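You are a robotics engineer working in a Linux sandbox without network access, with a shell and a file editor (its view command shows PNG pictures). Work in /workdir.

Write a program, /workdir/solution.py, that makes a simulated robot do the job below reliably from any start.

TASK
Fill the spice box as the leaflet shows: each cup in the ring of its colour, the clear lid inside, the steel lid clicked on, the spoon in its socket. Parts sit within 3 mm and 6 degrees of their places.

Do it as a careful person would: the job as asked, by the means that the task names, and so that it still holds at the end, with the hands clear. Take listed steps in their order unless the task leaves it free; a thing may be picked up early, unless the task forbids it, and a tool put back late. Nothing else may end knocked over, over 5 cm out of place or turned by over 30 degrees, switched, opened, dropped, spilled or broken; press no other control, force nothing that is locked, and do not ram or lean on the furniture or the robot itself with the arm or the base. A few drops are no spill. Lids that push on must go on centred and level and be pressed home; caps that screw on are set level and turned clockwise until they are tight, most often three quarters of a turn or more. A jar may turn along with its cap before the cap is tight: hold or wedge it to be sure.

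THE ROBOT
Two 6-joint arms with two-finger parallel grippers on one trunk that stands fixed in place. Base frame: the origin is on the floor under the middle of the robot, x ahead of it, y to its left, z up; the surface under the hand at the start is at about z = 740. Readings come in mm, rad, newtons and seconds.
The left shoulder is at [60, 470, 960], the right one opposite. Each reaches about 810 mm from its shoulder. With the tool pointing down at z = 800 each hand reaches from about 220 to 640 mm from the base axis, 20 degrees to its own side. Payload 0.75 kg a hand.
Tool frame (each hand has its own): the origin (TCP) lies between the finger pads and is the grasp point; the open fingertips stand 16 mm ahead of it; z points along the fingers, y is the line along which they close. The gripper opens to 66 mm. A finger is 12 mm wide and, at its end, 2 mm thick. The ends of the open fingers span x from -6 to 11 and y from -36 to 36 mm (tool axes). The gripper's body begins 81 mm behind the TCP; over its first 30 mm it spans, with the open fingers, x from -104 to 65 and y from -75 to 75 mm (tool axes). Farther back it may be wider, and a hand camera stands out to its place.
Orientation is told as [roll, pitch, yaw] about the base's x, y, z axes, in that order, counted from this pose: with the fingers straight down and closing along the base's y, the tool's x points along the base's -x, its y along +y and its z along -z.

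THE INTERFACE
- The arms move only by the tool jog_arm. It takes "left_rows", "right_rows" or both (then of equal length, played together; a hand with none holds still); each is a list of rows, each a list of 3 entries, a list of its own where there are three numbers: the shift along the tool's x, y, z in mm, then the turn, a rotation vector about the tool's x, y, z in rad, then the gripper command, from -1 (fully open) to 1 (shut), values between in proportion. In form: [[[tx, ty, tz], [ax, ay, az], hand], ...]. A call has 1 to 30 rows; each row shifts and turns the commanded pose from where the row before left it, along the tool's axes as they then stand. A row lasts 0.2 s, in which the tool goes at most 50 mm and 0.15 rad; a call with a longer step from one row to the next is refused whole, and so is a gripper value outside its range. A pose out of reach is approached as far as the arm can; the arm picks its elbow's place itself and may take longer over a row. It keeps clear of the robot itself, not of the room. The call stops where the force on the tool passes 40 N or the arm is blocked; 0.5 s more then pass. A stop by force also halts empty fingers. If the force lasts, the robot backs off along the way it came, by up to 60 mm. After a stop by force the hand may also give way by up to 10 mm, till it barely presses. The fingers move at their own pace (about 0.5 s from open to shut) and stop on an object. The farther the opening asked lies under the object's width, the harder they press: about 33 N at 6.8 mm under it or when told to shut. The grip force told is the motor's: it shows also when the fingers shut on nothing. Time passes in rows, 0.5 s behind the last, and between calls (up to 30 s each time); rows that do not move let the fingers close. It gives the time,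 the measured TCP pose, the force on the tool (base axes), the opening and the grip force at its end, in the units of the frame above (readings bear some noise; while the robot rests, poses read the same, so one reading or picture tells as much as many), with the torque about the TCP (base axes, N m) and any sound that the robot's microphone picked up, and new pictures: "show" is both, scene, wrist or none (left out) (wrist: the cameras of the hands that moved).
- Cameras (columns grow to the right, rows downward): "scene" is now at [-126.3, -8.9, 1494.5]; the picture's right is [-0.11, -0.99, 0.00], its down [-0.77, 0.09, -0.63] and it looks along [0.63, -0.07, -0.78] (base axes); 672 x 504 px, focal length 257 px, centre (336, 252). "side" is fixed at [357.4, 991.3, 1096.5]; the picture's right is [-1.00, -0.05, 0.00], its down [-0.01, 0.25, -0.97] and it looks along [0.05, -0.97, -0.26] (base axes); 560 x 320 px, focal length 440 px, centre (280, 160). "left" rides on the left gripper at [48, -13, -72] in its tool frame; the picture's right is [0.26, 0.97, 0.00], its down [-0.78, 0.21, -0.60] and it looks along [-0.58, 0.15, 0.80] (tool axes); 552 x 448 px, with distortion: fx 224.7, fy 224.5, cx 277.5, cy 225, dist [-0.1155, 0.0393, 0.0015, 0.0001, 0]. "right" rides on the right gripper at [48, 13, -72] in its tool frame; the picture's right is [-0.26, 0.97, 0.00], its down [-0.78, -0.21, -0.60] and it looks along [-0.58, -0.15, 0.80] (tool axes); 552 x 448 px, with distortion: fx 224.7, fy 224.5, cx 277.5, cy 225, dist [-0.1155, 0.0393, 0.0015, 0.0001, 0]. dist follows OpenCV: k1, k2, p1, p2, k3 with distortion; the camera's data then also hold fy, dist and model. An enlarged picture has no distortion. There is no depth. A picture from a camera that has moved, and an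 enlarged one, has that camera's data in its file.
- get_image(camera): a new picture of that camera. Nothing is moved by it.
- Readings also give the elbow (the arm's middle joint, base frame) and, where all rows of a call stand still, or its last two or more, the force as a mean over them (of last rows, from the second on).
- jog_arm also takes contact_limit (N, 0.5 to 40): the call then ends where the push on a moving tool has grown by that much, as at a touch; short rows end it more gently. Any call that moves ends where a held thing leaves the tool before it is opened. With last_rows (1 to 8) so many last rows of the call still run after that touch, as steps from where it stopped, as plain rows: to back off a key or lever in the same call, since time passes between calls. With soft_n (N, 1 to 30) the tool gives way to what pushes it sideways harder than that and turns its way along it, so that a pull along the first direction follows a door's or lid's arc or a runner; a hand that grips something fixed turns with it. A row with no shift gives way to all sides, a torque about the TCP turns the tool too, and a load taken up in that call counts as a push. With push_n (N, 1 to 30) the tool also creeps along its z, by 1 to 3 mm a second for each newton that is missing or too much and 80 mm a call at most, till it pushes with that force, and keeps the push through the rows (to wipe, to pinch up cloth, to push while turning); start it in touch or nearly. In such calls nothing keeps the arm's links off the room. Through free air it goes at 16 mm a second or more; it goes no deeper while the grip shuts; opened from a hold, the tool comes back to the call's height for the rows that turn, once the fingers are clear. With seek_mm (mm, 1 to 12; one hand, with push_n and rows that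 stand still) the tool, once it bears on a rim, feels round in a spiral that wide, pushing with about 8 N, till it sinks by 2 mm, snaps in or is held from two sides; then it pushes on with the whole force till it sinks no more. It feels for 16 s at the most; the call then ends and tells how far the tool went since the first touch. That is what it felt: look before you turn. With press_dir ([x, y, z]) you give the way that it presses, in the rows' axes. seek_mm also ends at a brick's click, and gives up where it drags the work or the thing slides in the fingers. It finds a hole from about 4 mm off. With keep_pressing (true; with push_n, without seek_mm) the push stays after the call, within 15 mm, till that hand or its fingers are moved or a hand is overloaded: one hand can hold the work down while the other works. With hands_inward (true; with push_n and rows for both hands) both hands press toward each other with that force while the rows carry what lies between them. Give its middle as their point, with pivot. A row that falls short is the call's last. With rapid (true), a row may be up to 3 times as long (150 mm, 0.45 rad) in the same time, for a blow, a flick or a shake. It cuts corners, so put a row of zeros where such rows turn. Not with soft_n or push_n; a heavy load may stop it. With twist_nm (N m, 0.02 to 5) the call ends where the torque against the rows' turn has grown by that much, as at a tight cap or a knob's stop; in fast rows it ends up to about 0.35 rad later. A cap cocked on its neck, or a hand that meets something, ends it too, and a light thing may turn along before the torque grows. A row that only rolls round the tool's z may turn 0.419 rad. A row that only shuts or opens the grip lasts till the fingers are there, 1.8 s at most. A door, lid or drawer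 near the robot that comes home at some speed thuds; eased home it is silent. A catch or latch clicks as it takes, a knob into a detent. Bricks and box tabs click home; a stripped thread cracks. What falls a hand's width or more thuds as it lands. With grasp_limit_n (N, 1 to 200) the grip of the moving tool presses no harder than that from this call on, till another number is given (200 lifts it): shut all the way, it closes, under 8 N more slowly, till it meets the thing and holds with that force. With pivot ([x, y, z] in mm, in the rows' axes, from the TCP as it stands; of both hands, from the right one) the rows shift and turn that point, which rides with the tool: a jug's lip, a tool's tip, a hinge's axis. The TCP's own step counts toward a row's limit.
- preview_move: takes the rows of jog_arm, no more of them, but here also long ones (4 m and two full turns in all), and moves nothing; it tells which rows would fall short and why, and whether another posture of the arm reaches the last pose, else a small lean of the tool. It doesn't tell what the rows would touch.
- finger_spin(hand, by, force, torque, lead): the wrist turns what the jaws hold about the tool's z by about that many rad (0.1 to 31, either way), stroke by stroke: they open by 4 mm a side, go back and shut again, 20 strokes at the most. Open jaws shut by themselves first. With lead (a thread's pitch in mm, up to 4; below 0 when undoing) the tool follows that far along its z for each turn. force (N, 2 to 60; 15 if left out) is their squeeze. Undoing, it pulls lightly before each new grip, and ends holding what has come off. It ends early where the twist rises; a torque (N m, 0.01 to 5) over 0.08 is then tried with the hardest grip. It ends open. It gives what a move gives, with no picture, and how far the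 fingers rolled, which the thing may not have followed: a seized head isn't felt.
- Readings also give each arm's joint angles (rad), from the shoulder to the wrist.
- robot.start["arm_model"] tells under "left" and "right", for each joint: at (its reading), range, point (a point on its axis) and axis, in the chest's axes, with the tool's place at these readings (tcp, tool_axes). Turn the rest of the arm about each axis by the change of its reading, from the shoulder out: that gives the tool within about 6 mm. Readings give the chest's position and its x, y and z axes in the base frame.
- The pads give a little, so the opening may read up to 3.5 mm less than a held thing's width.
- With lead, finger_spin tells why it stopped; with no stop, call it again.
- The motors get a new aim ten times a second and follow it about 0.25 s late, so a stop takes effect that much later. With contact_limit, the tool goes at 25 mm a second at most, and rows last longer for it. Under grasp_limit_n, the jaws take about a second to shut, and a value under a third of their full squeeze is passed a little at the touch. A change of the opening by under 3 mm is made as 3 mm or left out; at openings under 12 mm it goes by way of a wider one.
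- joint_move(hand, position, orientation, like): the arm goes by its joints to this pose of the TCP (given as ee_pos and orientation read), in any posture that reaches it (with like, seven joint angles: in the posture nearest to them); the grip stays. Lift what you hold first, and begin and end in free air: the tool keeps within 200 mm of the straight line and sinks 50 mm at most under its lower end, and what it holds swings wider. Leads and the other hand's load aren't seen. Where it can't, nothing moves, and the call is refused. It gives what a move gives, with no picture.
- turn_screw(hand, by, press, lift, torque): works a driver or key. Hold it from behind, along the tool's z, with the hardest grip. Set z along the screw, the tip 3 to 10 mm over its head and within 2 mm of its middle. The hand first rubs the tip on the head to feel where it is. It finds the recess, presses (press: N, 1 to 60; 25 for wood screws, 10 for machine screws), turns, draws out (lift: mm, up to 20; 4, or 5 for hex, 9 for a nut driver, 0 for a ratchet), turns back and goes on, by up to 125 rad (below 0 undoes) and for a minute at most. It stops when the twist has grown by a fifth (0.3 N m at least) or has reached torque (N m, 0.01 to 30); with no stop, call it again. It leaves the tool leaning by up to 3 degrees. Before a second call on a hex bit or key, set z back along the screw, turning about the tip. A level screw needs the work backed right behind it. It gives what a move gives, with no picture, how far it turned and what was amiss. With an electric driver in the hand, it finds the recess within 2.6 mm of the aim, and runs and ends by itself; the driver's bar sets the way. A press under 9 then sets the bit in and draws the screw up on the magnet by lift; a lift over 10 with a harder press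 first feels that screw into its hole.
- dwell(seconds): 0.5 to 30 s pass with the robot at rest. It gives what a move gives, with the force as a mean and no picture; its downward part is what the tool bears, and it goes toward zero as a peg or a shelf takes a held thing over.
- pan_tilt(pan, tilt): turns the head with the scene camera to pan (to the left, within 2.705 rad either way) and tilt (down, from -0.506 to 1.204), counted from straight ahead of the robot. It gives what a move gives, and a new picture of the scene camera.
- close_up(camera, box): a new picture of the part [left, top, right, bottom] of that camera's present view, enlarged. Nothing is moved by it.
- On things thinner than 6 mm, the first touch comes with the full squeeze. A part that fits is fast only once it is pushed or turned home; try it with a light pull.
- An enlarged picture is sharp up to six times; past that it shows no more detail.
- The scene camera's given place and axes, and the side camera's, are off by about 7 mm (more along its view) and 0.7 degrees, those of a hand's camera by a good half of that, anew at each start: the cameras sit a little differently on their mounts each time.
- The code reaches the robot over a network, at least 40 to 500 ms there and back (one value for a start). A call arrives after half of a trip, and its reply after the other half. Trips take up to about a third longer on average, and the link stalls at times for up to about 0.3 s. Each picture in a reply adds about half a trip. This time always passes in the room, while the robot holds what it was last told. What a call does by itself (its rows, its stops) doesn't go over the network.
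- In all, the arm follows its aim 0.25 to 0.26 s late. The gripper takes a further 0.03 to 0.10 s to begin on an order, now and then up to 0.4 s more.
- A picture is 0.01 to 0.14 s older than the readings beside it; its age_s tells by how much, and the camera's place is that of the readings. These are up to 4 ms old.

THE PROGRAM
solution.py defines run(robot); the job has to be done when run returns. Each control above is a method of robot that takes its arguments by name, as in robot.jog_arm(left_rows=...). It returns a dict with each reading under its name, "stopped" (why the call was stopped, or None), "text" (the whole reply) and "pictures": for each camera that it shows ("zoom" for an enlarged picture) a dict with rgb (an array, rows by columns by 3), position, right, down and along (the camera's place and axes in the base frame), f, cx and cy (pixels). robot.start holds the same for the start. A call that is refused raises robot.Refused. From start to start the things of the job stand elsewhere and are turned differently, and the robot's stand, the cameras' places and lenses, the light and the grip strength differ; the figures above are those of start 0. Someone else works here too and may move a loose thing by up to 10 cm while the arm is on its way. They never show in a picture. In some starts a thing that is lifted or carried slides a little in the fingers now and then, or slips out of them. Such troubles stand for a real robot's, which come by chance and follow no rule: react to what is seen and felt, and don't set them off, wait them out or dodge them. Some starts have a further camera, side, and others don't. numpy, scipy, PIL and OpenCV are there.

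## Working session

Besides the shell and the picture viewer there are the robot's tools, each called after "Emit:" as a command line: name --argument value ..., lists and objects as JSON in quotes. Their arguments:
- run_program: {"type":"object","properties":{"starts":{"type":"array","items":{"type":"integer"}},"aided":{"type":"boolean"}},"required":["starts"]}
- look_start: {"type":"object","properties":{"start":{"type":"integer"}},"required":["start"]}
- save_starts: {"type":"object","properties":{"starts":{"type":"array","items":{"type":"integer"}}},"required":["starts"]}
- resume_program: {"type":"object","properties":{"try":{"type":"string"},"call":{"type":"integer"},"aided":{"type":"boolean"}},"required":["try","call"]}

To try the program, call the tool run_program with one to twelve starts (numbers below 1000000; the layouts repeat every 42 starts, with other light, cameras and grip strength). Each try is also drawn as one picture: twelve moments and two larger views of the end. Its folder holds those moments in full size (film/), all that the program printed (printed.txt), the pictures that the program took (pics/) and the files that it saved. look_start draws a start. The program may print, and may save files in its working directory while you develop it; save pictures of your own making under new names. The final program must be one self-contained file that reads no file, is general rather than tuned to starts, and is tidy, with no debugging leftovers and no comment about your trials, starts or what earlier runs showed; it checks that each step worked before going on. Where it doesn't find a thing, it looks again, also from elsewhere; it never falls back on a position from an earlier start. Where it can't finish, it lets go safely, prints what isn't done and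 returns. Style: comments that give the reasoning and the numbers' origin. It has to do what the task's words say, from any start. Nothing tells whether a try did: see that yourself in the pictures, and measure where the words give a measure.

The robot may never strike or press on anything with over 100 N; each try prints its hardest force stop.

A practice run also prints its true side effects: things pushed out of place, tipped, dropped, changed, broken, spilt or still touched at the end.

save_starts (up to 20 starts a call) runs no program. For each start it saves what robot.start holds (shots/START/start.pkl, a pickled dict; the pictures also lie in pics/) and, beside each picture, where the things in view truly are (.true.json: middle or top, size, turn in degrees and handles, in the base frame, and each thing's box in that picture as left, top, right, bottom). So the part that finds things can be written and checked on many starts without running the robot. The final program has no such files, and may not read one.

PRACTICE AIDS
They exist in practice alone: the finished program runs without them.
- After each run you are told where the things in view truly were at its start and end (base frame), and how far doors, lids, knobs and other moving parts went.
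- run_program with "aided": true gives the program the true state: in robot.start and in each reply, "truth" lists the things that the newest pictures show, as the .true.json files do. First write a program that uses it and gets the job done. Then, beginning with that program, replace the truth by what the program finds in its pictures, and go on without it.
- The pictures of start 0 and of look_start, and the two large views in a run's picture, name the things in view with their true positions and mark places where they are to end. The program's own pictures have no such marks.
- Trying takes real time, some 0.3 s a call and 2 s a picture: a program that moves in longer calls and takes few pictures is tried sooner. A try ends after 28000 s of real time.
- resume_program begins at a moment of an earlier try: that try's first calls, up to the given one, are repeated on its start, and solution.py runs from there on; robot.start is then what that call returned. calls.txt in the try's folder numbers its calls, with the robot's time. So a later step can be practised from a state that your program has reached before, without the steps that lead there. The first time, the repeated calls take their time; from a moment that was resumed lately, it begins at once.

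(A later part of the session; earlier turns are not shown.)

Emit:
run_program --starts '[0,1,3,4,6,7,8,10,12,13,15,16]' --aided true

```text
start 0: the program ran to its end; ended at 6 s after 7 calls; force stops 0; side effects: none; picture: runs/008_start0/film.png
truly, at the start (base frame, mm): spice box middle [490.0, 18.0, 768.0], turned -90.0 degrees; cup holder middle [533.0, -332.0, 759.0], turned -87.0 degrees; salt cup middle [401.0, -227.0, 770.0], turned -87.0 degrees; turmeric cup middle [309.0, -391.0, 770.0], turned -176.0 degrees; mustard seed cup middle [480.0, -190.0, 770.0], turned 95.0 degrees; fennel cup middle [394.0, -304.0, 770.0], turned -87.0 degrees; chilli powder cup middle [562.0, -145.0, 770.0], turned -87.0 degrees; cumin cup middle [390.0, -135.0, 770.0], turned -38.0 degrees; rock salt cup middle [300.0, -35.0, 761.0], turned -112.0 degrees; clear inner lid middle [373.0, 235.0, 759.0], turned -83.0 degrees; spice spoon middle [312.0, -151.0, 791.0], turned -87.0 degrees; spice box lid middle [505.0, 378.0, 774.0], turned -83.0 degrees; spice board middle [453.0, -270.0, 755.0], turned -87.0 degrees; lid board middle [442.0, 310.0, 744.0], turned -83.0 degrees
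truly, at the end (base frame, mm): spice box middle [490.0, 18.0, 768.0], turned -90.0 degrees; cup holder middle [533.0, -332.0, 759.0], turned -87.0 degrees; salt cup middle [401.0, -227.0, 770.0], turned -87.0 degrees; turmeric cup middle [309.0, -391.0, 770.0], turned -176.0 degrees; mustard seed cup middle [480.0, -190.0, 770.0], turned 95.0 degrees; fennel cup middle [394.0, -304.0, 770.0], turned -87.0 degrees; chilli powder cup middle [562.0, -145.0, 770.0], turned -87.0 degrees; cumin cup middle [390.0, -135.0, 770.0], turned -38.0 degrees; rock salt cup middle [300.0, -35.0, 761.0], turned -112.0 degrees; clear inner lid middle [373.0, 235.0, 759.0], turned -83.0 degrees; spice spoon middle [312.0, -151.0, 791.0], turned -87.0 degrees; spice box lid middle [505.0, 378.0, 774.0], turned -83.0 degrees; lid board middle [442.0, 310.0, 744.0], turned -83.0 degrees; spice board middle [453.0, -270.0, 755.0], turned -87.0 degrees; yellow t-shirt middle [633.0, -591.0, 772.0], its own corners (two of the hem, then the upper outer ends) [[554.0, -595.0, 741.0], [626.0, -587.0, 741.0], [682.0, -689.0, 741.0], [578.0, -514.0, 741.0]], the middle of its top edge [717.0, -614.0, 745.0], 21% lying open; blue napkin middle [642.0, 618.0, 765.0], its own corners [[600.0, 626.0, 741.0], [638.0, 728.0, 741.0], [592.0, 637.0, 789.0], [707.0, 494.0, 743.0]], 21% lying open

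start 1: the program ran to its end; ended at 7 s after 7 calls; force stops 0; side effects: none; picture: runs/008_start1/film.png
truly, at the start (base frame, mm): spice box middle [490.0, -32.0, 768.0], turned -90.0 degrees; cup holder middle [577.0, -411.0, 755.0], turned -146.0 degrees; salt cup middle [400.0, -270.0, 770.0], turned -90.0 degrees; turmeric cup middle [345.0, -407.0, 770.0], turned 71.0 degrees; mustard seed cup middle [497.0, -240.0, 770.0], turned -66.0 degrees; fennel cup middle [390.0, -347.0, 770.0], turned -90.0 degrees; chilli powder cup middle [590.0, -174.0, 770.0], turned -14.0 degrees; cumin cup middle [272.0, -309.0, 767.0], turned -112.0 degrees; rock salt cup middle [371.0, -182.0, 770.0], turned -59.0 degrees; clear inner lid middle [358.0, 206.0, 759.0], turned -98.0 degrees; spice spoon middle [315.0, -190.0, 791.0], turned -90.0 degrees; spice box lid middle [523.0, 310.0, 774.0], turned -98.0 degrees; spice board middle [450.0, -315.0, 755.0], turned -90.0 degrees; lid board middle [445.0, 260.0, 744.0], turned -98.0 degrees
truly, at the end (base frame, mm): spice box middle [490.0, -32.0, 768.0], turned -90.0 degrees; cup holder middle [577.0, -411.0, 755.0], turned -146.0 degrees; salt cup middle [400.0, -270.0, 770.0], turned -90.0 degrees; turmeric cup middle [345.0, -407.0, 770.0], turned 71.0 degrees; mustard seed cup middle [497.0, -240.0, 770.0], turned -66.0 degrees; fennel cup middle [390.0, -347.0, 770.0], turned -90.0 degrees; chilli powder cup middle [590.0, -174.0, 770.0], turned -14.0 degrees; cumin cup middle [272.0, -309.0, 767.0], turned -112.0 degrees; rock salt cup middle [371.0, -182.0, 770.0], turned -59.0 degrees; clear inner lid middle [358.0, 206.0, 759.0], turned -98.0 degrees; spice spoon middle [315.0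, -190.0, 791.0], turned -90.0 degrees; spice box lid middle [523.0, 310.0, 774.0], turned -98.0 degrees; spice board middle [450.0, -315.0, 755.0], turned -90.0 degrees; lid board middle [445.0, 260.0, 744.0], turned -98.0 degrees; blue napkin middle [642.0, 568.0, 765.0], its own corners [[600.0, 576.0, 741.0], [638.0, 678.0, 741.0], [592.0, 587.0, 789.0], [707.0, 444.0, 743.0]], 21% lying open; yellow t-shirt middle [633.0, -641.0, 772.0], its own corners (two of the hem, then the upper outer ends) [[554.0, -645.0, 741.0], [626.0, -637.0, 741.0], [682.0, -739.0, 741.0], [578.0, -564.0, 741.0]], the middle of its top edge [717.0, -664.0, 745.0], 21% lying open

start 3: the program ran to its end; ended at 5 s after 7 calls; force stops 0; side effects: none; picture: runs/008_start3/film.png
truly, at the start (base frame, mm): spice box middle [490.0, -32.0, 768.0], turned -90.0 degrees; cup holder middle [553.0, -416.0, 759.0], turned -49.0 degrees; salt cup middle [402.0, -285.0, 770.0], turned -93.0 degrees; turmeric cup middle [340.0, -457.0, 770.0], turned 146.0 degrees; mustard seed cup middle [293.0, -93.0, 761.0], turned -62.0 degrees; fennel cup middle [387.0, -374.0, 770.0], turned -142.0 degrees; chilli powder cup middle [586.0, -234.0, 770.0], turned 62.0 degrees; cumin cup middle [289.0, -281.0, 770.0], turned 142.0 degrees; rock salt cup middle [497.0, -237.0, 770.0], turned 98.0 degrees; clear inner lid middle [362.0, 187.0, 759.0], turned -92.0 degrees; spice spoon middle [322.0, -201.0, 791.0], turned -93.0 degrees; spice box lid middle [514.0, 308.0, 774.0], turned -92.0 degrees; spice board middle [450.0, -333.0, 755.0], turned -93.0 degrees; lid board middle [442.0, 250.0, 744.0], turned -92.0 degrees
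truly, at the end (base frame, mm): spice box middle [490.0, -32.0, 768.0], turned -90.0 degrees; cup holder middle [553.0, -416.0, 759.0], turned -49.0 degrees; salt cup middle [402.0, -285.0, 770.0], turned -93.0 degrees; turmeric cup middle [340.0, -457.0, 770.0], turned 146.0 degrees; mustard seed cup middle [293.0, -93.0, 761.0], turned -62.0 degrees; fennel cup middle [387.0, -374.0, 770.0], turned -142.0 degrees; chilli powder cup middle [586.0, -234.0, 770.0], turned 62.0 degrees; cumin cup middle [289.0, -281.0, 770.0], turned 142.0 degrees; rock salt cup middle [497.0, -237.0, 770.0], turned 98.0 degrees; clear inner lid middle [362.0, 187.0, 759.0], turned -92.0 degrees; spice spoon middle [322.0, -201.0, 791.0], turned -93.0 degrees; spice box lid middle [514.0, 308.0, 774.0], turned -92.0 degrees; spice board middle [450.0, -333.0, 755.0], turned -93.0 degrees; lid board middle [442.0, 250.0, 744.0], turned -92.0 degrees; blue napkin middle [642.0, 568.0, 765.0], its own corners [[600.0, 576.0, 741.0], [638.0, 678.0, 741.0], [592.0, 587.0, 789.0], [707.0, 444.0, 743.0]], 21% lying open; yellow t-shirt middle [633.0, -641.0, 772.0], its own corners (two of the hem, then the upper outer ends) [[554.0, -645.0, 741.0], [626.0, -637.0, 741.0], [682.0, -739.0, 741.0], [578.0, -564.0, 741.0]], the middle of its top edge [717.0, -664.0, 745.0], 21% lying open

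start 4: the program ran to its end; ended at 6 s after 7 calls; force stops 0; side effects: none; picture: runs/008_start4/film.png
truly, at the start (base frame, mm): spice box middle [540.0, 68.0, 768.0], turned -90.0 degrees; cup holder middle [603.0, -321.0, 756.0], turned -93.0 degrees; salt cup middle [437.0, -182.0, 770.0], turned -126.0 degrees; turmeric cup middle [378.0, -278.0, 770.0], turned -30.0 degrees; mustard seed cup middle [570.0, -101.0, 770.0], turned 106.0 degrees; fennel cup middle [440.0, -247.0, 770.0], turned -90.0 degrees; chilli powder cup middle [649.0, -103.0, 770.0], turned 37.0 degrees; cumin cup middle [417.0, -96.0, 770.0], turned -142.0 degrees; rock salt cup middle [370.0, -6.0, 761.0], turned -156.0 degrees; clear inner lid middle [432.0, 285.0, 759.0], turned -86.0 degrees; spice spoon middle [365.0, -90.0, 791.0], turned -90.0 degrees; spice box lid middle [572.0, 420.0, 774.0], turned -86.0 degrees; lid board middle [506.0, 356.0, 744.0], turned -86.0 degrees; spice board middle [500.0, -215.0, 755.0], turned -90.0 degrees
truly, at the end (base frame, mm): spice box middle [540.0, 68.0, 768.0], turned -90.0 degrees; cup holder middle [603.0, -321.0, 756.0], turned -93.0 degrees; salt cup middle [437.0, -182.0, 770.0], turned -126.0 degrees; turmeric cup middle [378.0, -278.0, 770.0], turned -30.0 degrees; mustard seed cup middle [570.0, -101.0, 770.0], turned 106.0 degrees; fennel cup middle [440.0, -247.0, 770.0], turned -90.0 degrees; chilli powder cup middle [649.0, -103.0, 770.0], turned 37.0 degrees; cumin cup middle [417.0, -96.0, 770.0], turned -142.0 degrees; rock salt cup middle [370.0, -6.0, 761.0], turned -156.0 degrees; clear inner lid middle [432.0, 285.0, 759.0], turned -86.0 degrees; spice spoon middle [365.0,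 -90.0, 791.0], turned -90.0 degrees; spice box lid middle [572.0, 420.0, 774.0], turned -86.0 degrees; lid board middle [506.0, 356.0, 744.0], turned -86.0 degrees; yellow t-shirt middle [683.0, -541.0, 772.0], its own corners (two of the hem, then the upper outer ends) [[604.0, -545.0, 741.0], [676.0, -537.0, 741.0], [732.0, -639.0, 741.0], [628.0, -464.0, 741.0]], the middle of its top edge [767.0, -564.0, 745.0], 21% lying open; spice board middle [500.0, -215.0, 755.0], turned -90.0 degrees; blue napkin middle [692.0, 668.0, 765.0], its own corners [[650.0, 676.0, 741.0], [688.0, 778.0, 741.0], [642.0, 687.0, 789.0], [757.0, 544.0, 743.0]], 21% lying open

start 6: the program ran to its end; ended at 7 s after 7 calls; force stops 0; side effects: none; picture: runs/008_start6/film.png
truly, at the start (base frame, mm): spice box middle [495.0, 24.0, 768.0], turned -93.0 degrees; cup holder middle [544.0, -334.0, 759.0], turned 12.0 degrees; salt cup middle [400.0, -220.0, 770.0], turned -90.0 degrees; turmeric cup middle [288.0, -363.0, 770.0], turned 25.0 degrees; mustard seed cup middle [474.0, -166.0, 770.0], turned 96.0 degrees; fennel cup middle [390.0, -297.0, 770.0], turned -90.0 degrees; chilli powder cup middle [639.0, -198.0, 767.0], turned -13.0 degrees; cumin cup middle [298.0, -52.0, 761.0], turned 122.0 degrees; rock salt cup middle [305.0, -211.0, 770.0], turned 81.0 degrees; clear inner lid middle [385.0, 243.0, 759.0], turned -87.0 degrees; spice spoon middle [315.0, -140.0, 791.0], turned -90.0 degrees; spice box lid middle [526.0, 377.0, 774.0], turned -87.0 degrees; spice board middle [450.0, -265.0, 755.0], turned -90.0 degrees; lid board middle [459.0, 314.0, 744.0], turned -87.0 degrees; spice box leaflet middle [767.0, 2.0, 873.0], turned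 -93.0 degrees
truly, at the end (base frame, mm): spice box middle [495.0, 24.0, 768.0], turned -93.0 degrees; cup holder middle [544.0, -334.0, 759.0], turned 12.0 degrees; salt cup middle [400.0, -220.0, 770.0], turned -90.0 degrees; turmeric cup middle [288.0, -363.0, 770.0], turned 25.0 degrees; mustard seed cup middle [474.0, -166.0, 770.0], turned 96.0 degrees; fennel cup middle [390.0, -297.0, 770.0], turned -90.0 degrees; chilli powder cup middle [639.0, -198.0, 767.0], turned -13.0 degrees; cumin cup middle [298.0, -52.0, 761.0], turned 122.0 degrees; rock salt cup middle [305.0, -211.0, 770.0], turned 81.0 degrees; clear inner lid middle [385.0, 243.0, 759.0], turned -87.0 degrees; spice spoon middle [315.0, -140.0, 791.0], turned -90.0 degrees; spice box lid middle [526.0, 377.0, 774.0], turned -87.0 degrees; lid board middle [459.0, 314.0, 744.0], turned -87.0 degrees; spice board middle [450.0, -265.0, 755.0], turned -90.0 degrees; yellow t-shirt middle [633.0, -591.0, 772.0], its own corners (two of the hem, then the upper outer ends) [[554.0, -595.0, 741.0], [626.0, -587.0, 741.0], [682.0, -689.0, 741.0], [578.0, -514.0, 741.0]], the middle of its top edge [717.0, -614.0, 745.0], 21% lying open; blue napkin middle [642.0, 618.0, 765.0], its own corners [[600.0, 626.0, 741.0], [638.0, 728.0, 741.0], [592.0, 637.0, 789.0], [707.0, 494.0, 743.0]], 21% lying open

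start 7: the program ran to its end; ended at 9 s after 7 calls; force stops 0; side effects: none; picture: runs/008_start7/film.png
truly, at the start (base frame, mm): spice box middle [490.0, 68.0, 768.0], turned -90.0 degrees; cup holder middle [564.0, -302.0, 756.0], turned -176.0 degrees; salt cup middle [400.0, -170.0, 770.0], turned -90.0 degrees; turmeric cup middle [422.0, -363.0, 770.0], turned 165.0 degrees; mustard seed cup middle [476.0, -76.0, 770.0], turned 134.0 degrees; fennel cup middle [425.0, -254.0, 770.0], turned -95.0 degrees; chilli powder cup middle [578.0, -106.0, 770.0], turned 115.0 degrees; cumin cup middle [270.0, -155.0, 766.0], turned -90.0 degrees; rock salt cup middle [284.0, -17.0, 761.0], turned 105.0 degrees; clear inner lid middle [356.0, 286.0, 759.0], turned -87.0 degrees; spice spoon middle [315.0, -90.0, 791.0], turned -90.0 degrees; spice box lid middle [497.0, 420.0, 774.0], turned -87.0 degrees; spice board middle [450.0, -215.0, 755.0], turned -90.0 degrees; lid board middle [430.0, 356.0, 744.0], turned -87.0 degrees
truly, at the end (base frame, mm): spice box middle [490.0, 68.0, 768.0], turned -90.0 degrees; cup holder middle [564.0, -302.0, 756.0], turned -176.0 degrees; salt cup middle [400.0, -170.0, 770.0], turned -90.0 degrees; turmeric cup middle [422.0, -363.0, 770.0], turned 165.0 degrees; mustard seed cup middle [476.0, -76.0, 770.0], turned 134.0 degrees; fennel cup middle [425.0, -254.0, 770.0], turned -95.0 degrees; chilli powder cup middle [578.0, -106.0, 770.0], turned 115.0 degrees; cumin cup middle [270.0, -155.0, 766.0], turned -90.0 degrees; rock salt cup middle [284.0, -17.0, 761.0], turned 105.0 degrees; clear inner lid middle [356.0, 286.0, 759.0], turned -87.0 degrees; spice spoon middle [315.0,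 -90.0, 791.0], turned -90.0 degrees; spice box lid middle [497.0, 420.0, 774.0], turned -87.0 degrees; lid board middle [430.0, 356.0, 744.0], turned -87.0 degrees; yellow t-shirt middle [633.0, -541.0, 772.0], its own corners (two of the hem, then the upper outer ends) [[554.0, -545.0, 741.0], [626.0, -537.0, 741.0], [682.0, -639.0, 741.0], [578.0, -464.0, 741.0]], the middle of its top edge [717.0, -564.0, 745.0], 21% lying open; spice board middle [450.0, -215.0, 755.0], turned -90.0 degrees; blue napkin middle [642.0, 668.0, 765.0], its own corners [[600.0, 676.0, 741.0], [638.0, 778.0, 741.0], [592.0, 687.0, 789.0], [707.0, 544.0, 743.0]], 21% lying open

start 8: the program ran to its end; ended at 9 s after 7 calls; force stops 0; side effects: none; picture: runs/008_start8/film.png
truly, at the start (base frame, mm): spice box middle [490.0, 18.0, 768.0], turned -90.0 degrees; cup holder middle [581.0, -369.0, 755.0], turned -159.0 degrees; salt cup middle [448.0, -218.0, 770.0], turned -161.0 degrees; turmeric cup middle [420.0, -405.0, 770.0], turned 105.0 degrees; mustard seed cup middle [469.0, -126.0, 770.0], turned -47.0 degrees; fennel cup middle [384.0, -343.0, 770.0], turned -94.0 degrees; chilli powder cup middle [600.0, -126.0, 770.0], turned 143.0 degrees; cumin cup middle [324.0, -201.0, 770.0], turned -75.0 degrees; rock salt cup middle [315.0, -27.0, 761.0], turned -118.0 degrees; clear inner lid middle [386.0, 233.0, 759.0], turned -84.0 degrees; spice spoon middle [315.0, -140.0, 791.0], turned -90.0 degrees; spice box lid middle [520.0, 374.0, 774.0], turned -84.0 degrees; spice board middle [450.0, -265.0, 755.0], turned -90.0 degrees; lid board middle [456.0, 306.0, 744.0], turned -84.0 degrees
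truly, at the end (base frame, mm): spice box middle [490.0, 18.0, 768.0], turned -90.0 degrees; cup holder middle [581.0, -369.0, 755.0], turned -159.0 degrees; salt cup middle [448.0, -218.0, 770.0], turned -161.0 degrees; turmeric cup middle [420.0, -405.0, 770.0], turned 105.0 degrees; mustard seed cup middle [469.0, -126.0, 770.0], turned -47.0 degrees; fennel cup middle [384.0, -343.0, 770.0], turned -94.0 degrees; chilli powder cup middle [600.0, -126.0, 770.0], turned 143.0 degrees; cumin cup middle [324.0, -201.0, 770.0], turned -75.0 degrees; rock salt cup middle [315.0, -27.0, 761.0], turned -118.0 degrees; clear inner lid middle [386.0, 233.0, 759.0], turned -84.0 degrees; spice spoon middle [315.0, -140.0, 791.0], turned -90.0 degrees; spice box lid middle [520.0, 374.0, 774.0], turned -84.0 degrees; lid board middle [456.0, 306.0, 744.0], turned -84.0 degrees; spice board middle [450.0, -265.0, 755.0], turned -90.0 degrees; yellow t-shirt middle [633.0, -591.0, 772.0], its own corners (two of the hem, then the upper outer ends) [[554.0, -595.0, 741.0], [626.0, -587.0, 741.0], [682.0, -689.0, 741.0], [578.0, -514.0, 741.0]], the middle of its top edge [717.0, -614.0, 745.0], 21% lying open; blue napkin middle [642.0, 618.0, 765.0], its own corners [[600.0, 626.0, 741.0], [638.0, 728.0, 741.0], [592.0, 637.0, 789.0], [707.0, 494.0, 743.0]], 21% lying open

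start 10: the program ran to its end; ended at 5 s after 7 calls; force stops 0; side effects: none; picture: runs/008_start10/film.png
truly, at the start (base frame, mm): spice box middle [484.0, 30.0, 768.0], turned -91.0 degrees; cup holder middle [538.0, -340.0, 759.0], turned 84.0 degrees; salt cup middle [386.0, -224.0, 770.0], turned -87.0 degrees; turmeric cup middle [304.0, -378.0, 770.0], turned -66.0 degrees; mustard seed cup middle [424.0, -149.0, 770.0], turned -65.0 degrees; fennel cup middle [380.0, -302.0, 770.0], turned -87.0 degrees; chilli powder cup middle [578.0, -192.0, 770.0], turned 109.0 degrees; cumin cup middle [304.0, -49.0, 761.0], turned 125.0 degrees; rock salt cup middle [338.0, -162.0, 770.0], turned 12.0 degrees; clear inner lid middle [364.0, 254.0, 759.0], turned -91.0 degrees; spice spoon middle [297.0, -149.0, 791.0], turned -87.0 degrees; spice box lid middle [514.0, 378.0, 774.0], turned -91.0 degrees; spice board middle [438.0, -267.0, 755.0], turned -87.0 degrees; lid board middle [443.0, 319.0, 744.0], turned -91.0 degrees
truly, at the end (base frame, mm): spice box middle [484.0, 30.0, 768.0], turned -91.0 degrees; cup holder middle [538.0, -340.0, 759.0], turned 84.0 degrees; salt cup middle [386.0, -224.0, 770.0], turned -87.0 degrees; turmeric cup middle [304.0, -378.0, 770.0], turned -66.0 degrees; mustard seed cup middle [424.0, -149.0, 770.0], turned -65.0 degrees; fennel cup middle [380.0, -302.0, 770.0], turned -87.0 degrees; chilli powder cup middle [578.0, -192.0, 770.0], turned 109.0 degrees; cumin cup middle [304.0, -49.0, 761.0], turned 125.0 degrees; rock salt cup middle [338.0, -162.0, 770.0], turned 12.0 degrees; clear inner lid middle [364.0, 254.0, 759.0], turned -91.0 degrees; spice spoon middle [297.0, -149.0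, 791.0], turned -87.0 degrees; spice box lid middle [514.0, 378.0, 774.0], turned -91.0 degrees; lid board middle [443.0, 319.0, 744.0], turned -91.0 degrees; spice board middle [438.0, -267.0, 755.0], turned -87.0 degrees; yellow t-shirt middle [633.0, -590.0, 772.0], its own corners (two of the hem, then the upper outer ends) [[554.0, -595.0, 741.0], [626.0, -587.0, 741.0], [682.0, -689.0, 741.0], [579.0, -513.0, 741.0]], the middle of its top edge [717.0, -613.0, 745.0], 21% lying open; blue napkin middle [641.0, 618.0, 765.0], its own corners [[600.0, 626.0, 741.0], [638.0, 728.0, 741.0], [592.0, 637.0, 789.0], [707.0, 494.0, 743.0]], 21% lying open

start 12: the program ran to its end; ended at 9 s after 7 calls; force stops 0; side effects: none; picture: runs/008_start12/film.png
truly, at the start (base frame, mm): spice box middle [540.0, 18.0, 768.0], turned -90.0 degrees; cup holder middle [587.0, -365.0, 759.0], turned -176.0 degrees; salt cup middle [450.0, -220.0, 770.0], turned -90.0 degrees; turmeric cup middle [391.0, -386.0, 770.0], turned 153.0 degrees; mustard seed cup middle [530.0, -145.0, 770.0], turned -90.0 degrees; fennel cup middle [440.0, -297.0, 770.0], turned -90.0 degrees; chilli powder cup middle [649.0, -183.0, 770.0], turned -21.0 degrees; cumin cup middle [368.0, -63.0, 761.0], turned 17.0 degrees; rock salt cup middle [453.0, -137.0, 770.0], turned -52.0 degrees; clear inner lid middle [426.0, 233.0, 759.0], turned -92.0 degrees; spice spoon middle [365.0, -140.0, 791.0], turned -90.0 degrees; spice box lid middle [577.0, 355.0, 774.0], turned -92.0 degrees; spice board middle [500.0, -265.0, 755.0], turned -90.0 degrees; lid board middle [506.0, 297.0, 744.0], turned -92.0 degrees
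truly, at the end (base frame, mm): spice box middle [540.0, 18.0, 768.0], turned -90.0 degrees; cup holder middle [587.0, -365.0, 759.0], turned -176.0 degrees; salt cup middle [450.0, -220.0, 770.0], turned -90.0 degrees; turmeric cup middle [391.0, -386.0, 770.0], turned 153.0 degrees; mustard seed cup middle [530.0, -145.0, 770.0], turned -90.0 degrees; fennel cup middle [440.0, -297.0, 770.0], turned -90.0 degrees; chilli powder cup middle [649.0, -183.0, 770.0], turned -21.0 degrees; cumin cup middle [368.0, -63.0, 761.0], turned 17.0 degrees; rock salt cup middle [453.0, -137.0, 770.0], turned -52.0 degrees; clear inner lid middle [426.0, 233.0, 759.0], turned -92.0 degrees; spice spoon middle [365.0, -140.0, 791.0], turned -90.0 degrees; spice box lid middle [577.0, 355.0, 774.0], turned -92.0 degrees; lid board middle [506.0, 297.0, 744.0], turned -92.0 degrees; spice board middle [500.0, -265.0, 755.0], turned -90.0 degrees; yellow t-shirt middle [683.0, -591.0, 772.0], its own corners (two of the hem, then the upper outer ends) [[604.0, -595.0, 741.0], [676.0, -587.0, 741.0], [732.0, -689.0, 741.0], [628.0, -514.0, 741.0]], the middle of its top edge [767.0, -614.0, 745.0], 21% lying open; blue napkin middle [692.0, 618.0, 765.0], its own corners [[650.0, 626.0, 741.0], [688.0, 728.0, 741.0], [642.0, 637.0, 789.0], [757.0, 494.0, 743.0]], 21% lying open

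start 13: the program ran to its end; ended at 6 s after 7 calls; force stops 0; side effects: none; picture: runs/008_start13/film.png
truly, at the start (base frame, mm): spice box middle [498.0, -78.0, 768.0], turned -96.0 degrees; cup holder middle [516.0, -433.0, 759.0], turned -90.0 degrees; salt cup middle [388.0, -323.0, 770.0], turned -90.0 degrees; turmeric cup middle [309.0, -406.0, 770.0], turned -89.0 degrees; mustard seed cup middle [465.0, -307.0, 770.0], turned 16.0 degrees; fennel cup middle [379.0, -400.0, 770.0], turned -90.0 degrees; chilli powder cup middle [553.0, -232.0, 770.0], turned 0.0 degrees; cumin cup middle [289.0, -160.0, 761.0], turned -58.0 degrees; rock salt cup middle [288.0, -332.0, 770.0], turned -39.0 degrees; clear inner lid middle [378.0, 157.0, 759.0], turned -94.0 degrees; spice spoon middle [303.0, -243.0, 791.0], turned -90.0 degrees; spice box lid middle [534.0, 272.0, 774.0], turned -94.0 degrees; lid board middle [460.0, 217.0, 744.0], turned -94.0 degrees; spice board middle [439.0, -368.0, 755.0], turned -90.0 degrees
truly, at the end (base frame, mm): spice box middle [498.0, -78.0, 768.0], turned -96.0 degrees; cup holder middle [516.0, -433.0, 759.0], turned -90.0 degrees; salt cup middle [388.0, -323.0, 770.0], turned -90.0 degrees; turmeric cup middle [309.0, -406.0, 770.0], turned -89.0 degrees; mustard seed cup middle [465.0, -307.0, 770.0], turned 16.0 degrees; fennel cup middle [379.0, -400.0, 770.0], turned -90.0 degrees; chilli powder cup middle [553.0, -232.0, 770.0], turned 0.0 degrees; cumin cup middle [289.0, -160.0, 761.0], turned -58.0 degrees; rock salt cup middle [288.0, -332.0, 770.0], turned -39.0 degrees; clear inner lid middle [378.0, 157.0, 759.0], turned -94.0 degrees; spice spoon middle [303.0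, -243.0, 791.0], turned -90.0 degrees; spice box lid middle [534.0, 272.0, 774.0], turned -94.0 degrees; spice board middle [439.0, -368.0, 755.0], turned -90.0 degrees; blue napkin middle [642.0, 518.0, 765.0], its own corners [[600.0, 526.0, 741.0], [638.0, 628.0, 741.0], [592.0, 537.0, 789.0], [707.0, 394.0, 743.0]], 21% lying open; lid board middle [460.0, 217.0, 744.0], turned -94.0 degrees; yellow t-shirt middle [633.0, -691.0, 772.0], its own corners (two of the hem, then the upper outer ends) [[554.0, -695.0, 741.0], [626.0, -687.0, 741.0], [682.0, -789.0, 741.0], [578.0, -614.0, 741.0]], the middle of its top edge [717.0, -714.0, 745.0], 21% lying open

start 15: the program ran to its end; ended at 7 s after 7 calls; force stops 0; side effects: none; picture: runs/008_start15/film.png
truly, at the start (base frame, mm): spice box middle [476.0, 16.0, 768.0], turned -91.0 degrees; cup holder middle [572.0, -356.0, 756.0], turned -69.0 degrees; salt cup middle [400.0, -220.0, 770.0], turned -90.0 degrees; turmeric cup middle [243.0, -383.0, 761.0], turned 92.0 degrees; mustard seed cup middle [305.0, -52.0, 761.0], turned -75.0 degrees; fennel cup middle [390.0, -297.0, 770.0], turned -90.0 degrees; chilli powder cup middle [565.0, -204.0, 770.0], turned 89.0 degrees; cumin cup middle [304.0, -210.0, 770.0], turned 172.0 degrees; rock salt cup middle [484.0, -155.0, 770.0], turned 155.0 degrees; clear inner lid middle [384.0, 230.0, 759.0], turned -86.0 degrees; spice spoon middle [315.0, -140.0, 791.0], turned -90.0 degrees; spice box lid middle [523.0, 365.0, 774.0], turned -86.0 degrees; lid board middle [457.0, 301.0, 744.0], turned -86.0 degrees; spice board middle [450.0, -265.0, 755.0], turned -90.0 degrees
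truly, at the end (base frame, mm): spice box middle [476.0, 16.0, 768.0], turned -91.0 degrees; cup holder middle [572.0, -356.0, 756.0], turned -69.0 degrees; salt cup middle [400.0, -220.0, 770.0], turned -90.0 degrees; turmeric cup middle [243.0, -383.0, 761.0], turned 92.0 degrees; mustard seed cup middle [305.0, -52.0, 761.0], turned -75.0 degrees; fennel cup middle [390.0, -297.0, 770.0], turned -90.0 degrees; chilli powder cup middle [565.0, -204.0, 770.0], turned 89.0 degrees; cumin cup middle [304.0, -210.0, 770.0], turned 172.0 degrees; rock salt cup middle [484.0, -155.0, 770.0], turned 155.0 degrees; clear inner lid middle [384.0, 230.0, 759.0], turned -86.0 degrees; spice spoon middle [315.0, -140.0, 791.0], turned -90.0 degrees; spice box lid middle [523.0, 365.0, 774.0], turned -86.0 degrees; lid board middle [457.0, 301.0, 744.0], turned -86.0 degrees; spice board middle [450.0, -265.0, 755.0], turned -90.0 degrees; yellow t-shirt middle [633.0, -591.0, 772.0], its own corners (two of the hem, then the upper outer ends) [[554.0, -595.0, 741.0], [626.0, -587.0, 741.0], [682.0, -689.0, 741.0], [578.0, -514.0, 741.0]], the middle of its top edge [717.0, -614.0, 745.0], 21% lying open; blue napkin middle [642.0, 618.0, 765.0], its own corners [[600.0, 626.0, 741.0], [638.0, 728.0, 741.0], [592.0, 637.0, 789.0], [707.0, 494.0, 743.0]], 21% lying open

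start 16: the program ran to its end; ended at 6 s after 7 calls; force stops 0; side effects: none; picture: runs/008_start16/film.png
truly, at the start (base frame, mm): spice box middle [590.0, 18.0, 768.0], turned -90.0 degrees; cup holder middle [638.0, -370.0, 756.0], turned 86.0 degrees; salt cup middle [495.0, -219.0, 770.0], turned -90.0 degrees; turmeric cup middle [411.0, -402.0, 770.0], turned 74.0 degrees; mustard seed cup middle [416.0, -216.0, 770.0], turned -177.0 degrees; fennel cup middle [485.0, -296.0, 770.0], turned -90.0 degrees; chilli powder cup middle [659.0, -143.0, 770.0], turned -90.0 degrees; cumin cup middle [592.0, -204.0, 770.0], turned -180.0 degrees; rock salt cup middle [560.0, -143.0, 770.0], turned -162.0 degrees; clear inner lid middle [472.0, 251.0, 759.0], turned -96.0 degrees; spice spoon middle [409.0, -140.0, 791.0], turned -90.0 degrees; spice box lid middle [633.0, 360.0, 774.0], turned -96.0 degrees; spice board middle [545.0, -264.0, 755.0], turned -90.0 degrees; lid board middle [557.0, 308.0, 744.0], turned -96.0 degrees
truly, at the end (base frame, mm): spice box middle [590.0, 18.0, 768.0], turned -90.0 degrees; cup holder middle [638.0, -370.0, 756.0], turned 86.0 degrees; salt cup middle [495.0, -219.0, 770.0], turned -90.0 degrees; turmeric cup middle [411.0, -402.0, 770.0], turned 74.0 degrees; mustard seed cup middle [416.0, -216.0, 770.0], turned -177.0 degrees; fennel cup middle [485.0, -296.0, 770.0], turned -90.0 degrees; chilli powder cup middle [659.0, -143.0, 770.0], turned -90.0 degrees; cumin cup middle [592.0, -204.0, 770.0], turned -180.0 degrees; rock salt cup middle [560.0, -143.0, 770.0], turned -162.0 degrees; clear inner lid middle [472.0, 251.0, 759.0], turned -96.0 degrees; spice spoon middle [409.0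, -140.0, 791.0], turned -90.0 degrees; spice box lid middle [633.0, 360.0, 774.0], turned -96.0 degrees; lid board middle [557.0, 308.0, 744.0], turned -96.0 degrees; spice board middle [545.0, -264.0, 755.0], turned -90.0 degrees
```

```bash
cd /workdir; python3 - <<'E'
import pickle,cv2,numpy as np
ims=[]
for s in (1,6,7,15):
    D=pickle.load(open(f'runs/008_start{s}/data.pkl','rb')); im=D['R']['rgb'][...,::-1]; print(im.shape,D['R']['f'],[(t['name'],t['centre'],t['tilt']) for t in D['truthR'] if t['tilt']])
    o=np.zeros((420,672,3),np.uint8); o[:min(420,im.shape[0]),:im.shape[1]]=im[:420]; ims.append(o)
cv2.imwrite('pics/m.png',np.vstack([np.hstack(ims[:2]),np.hstack(ims[2:])]))
E
```

```text
Traceback (most recent call last):
  File "<stdin>", line 4, in <module>
KeyError: 'tilt'
```

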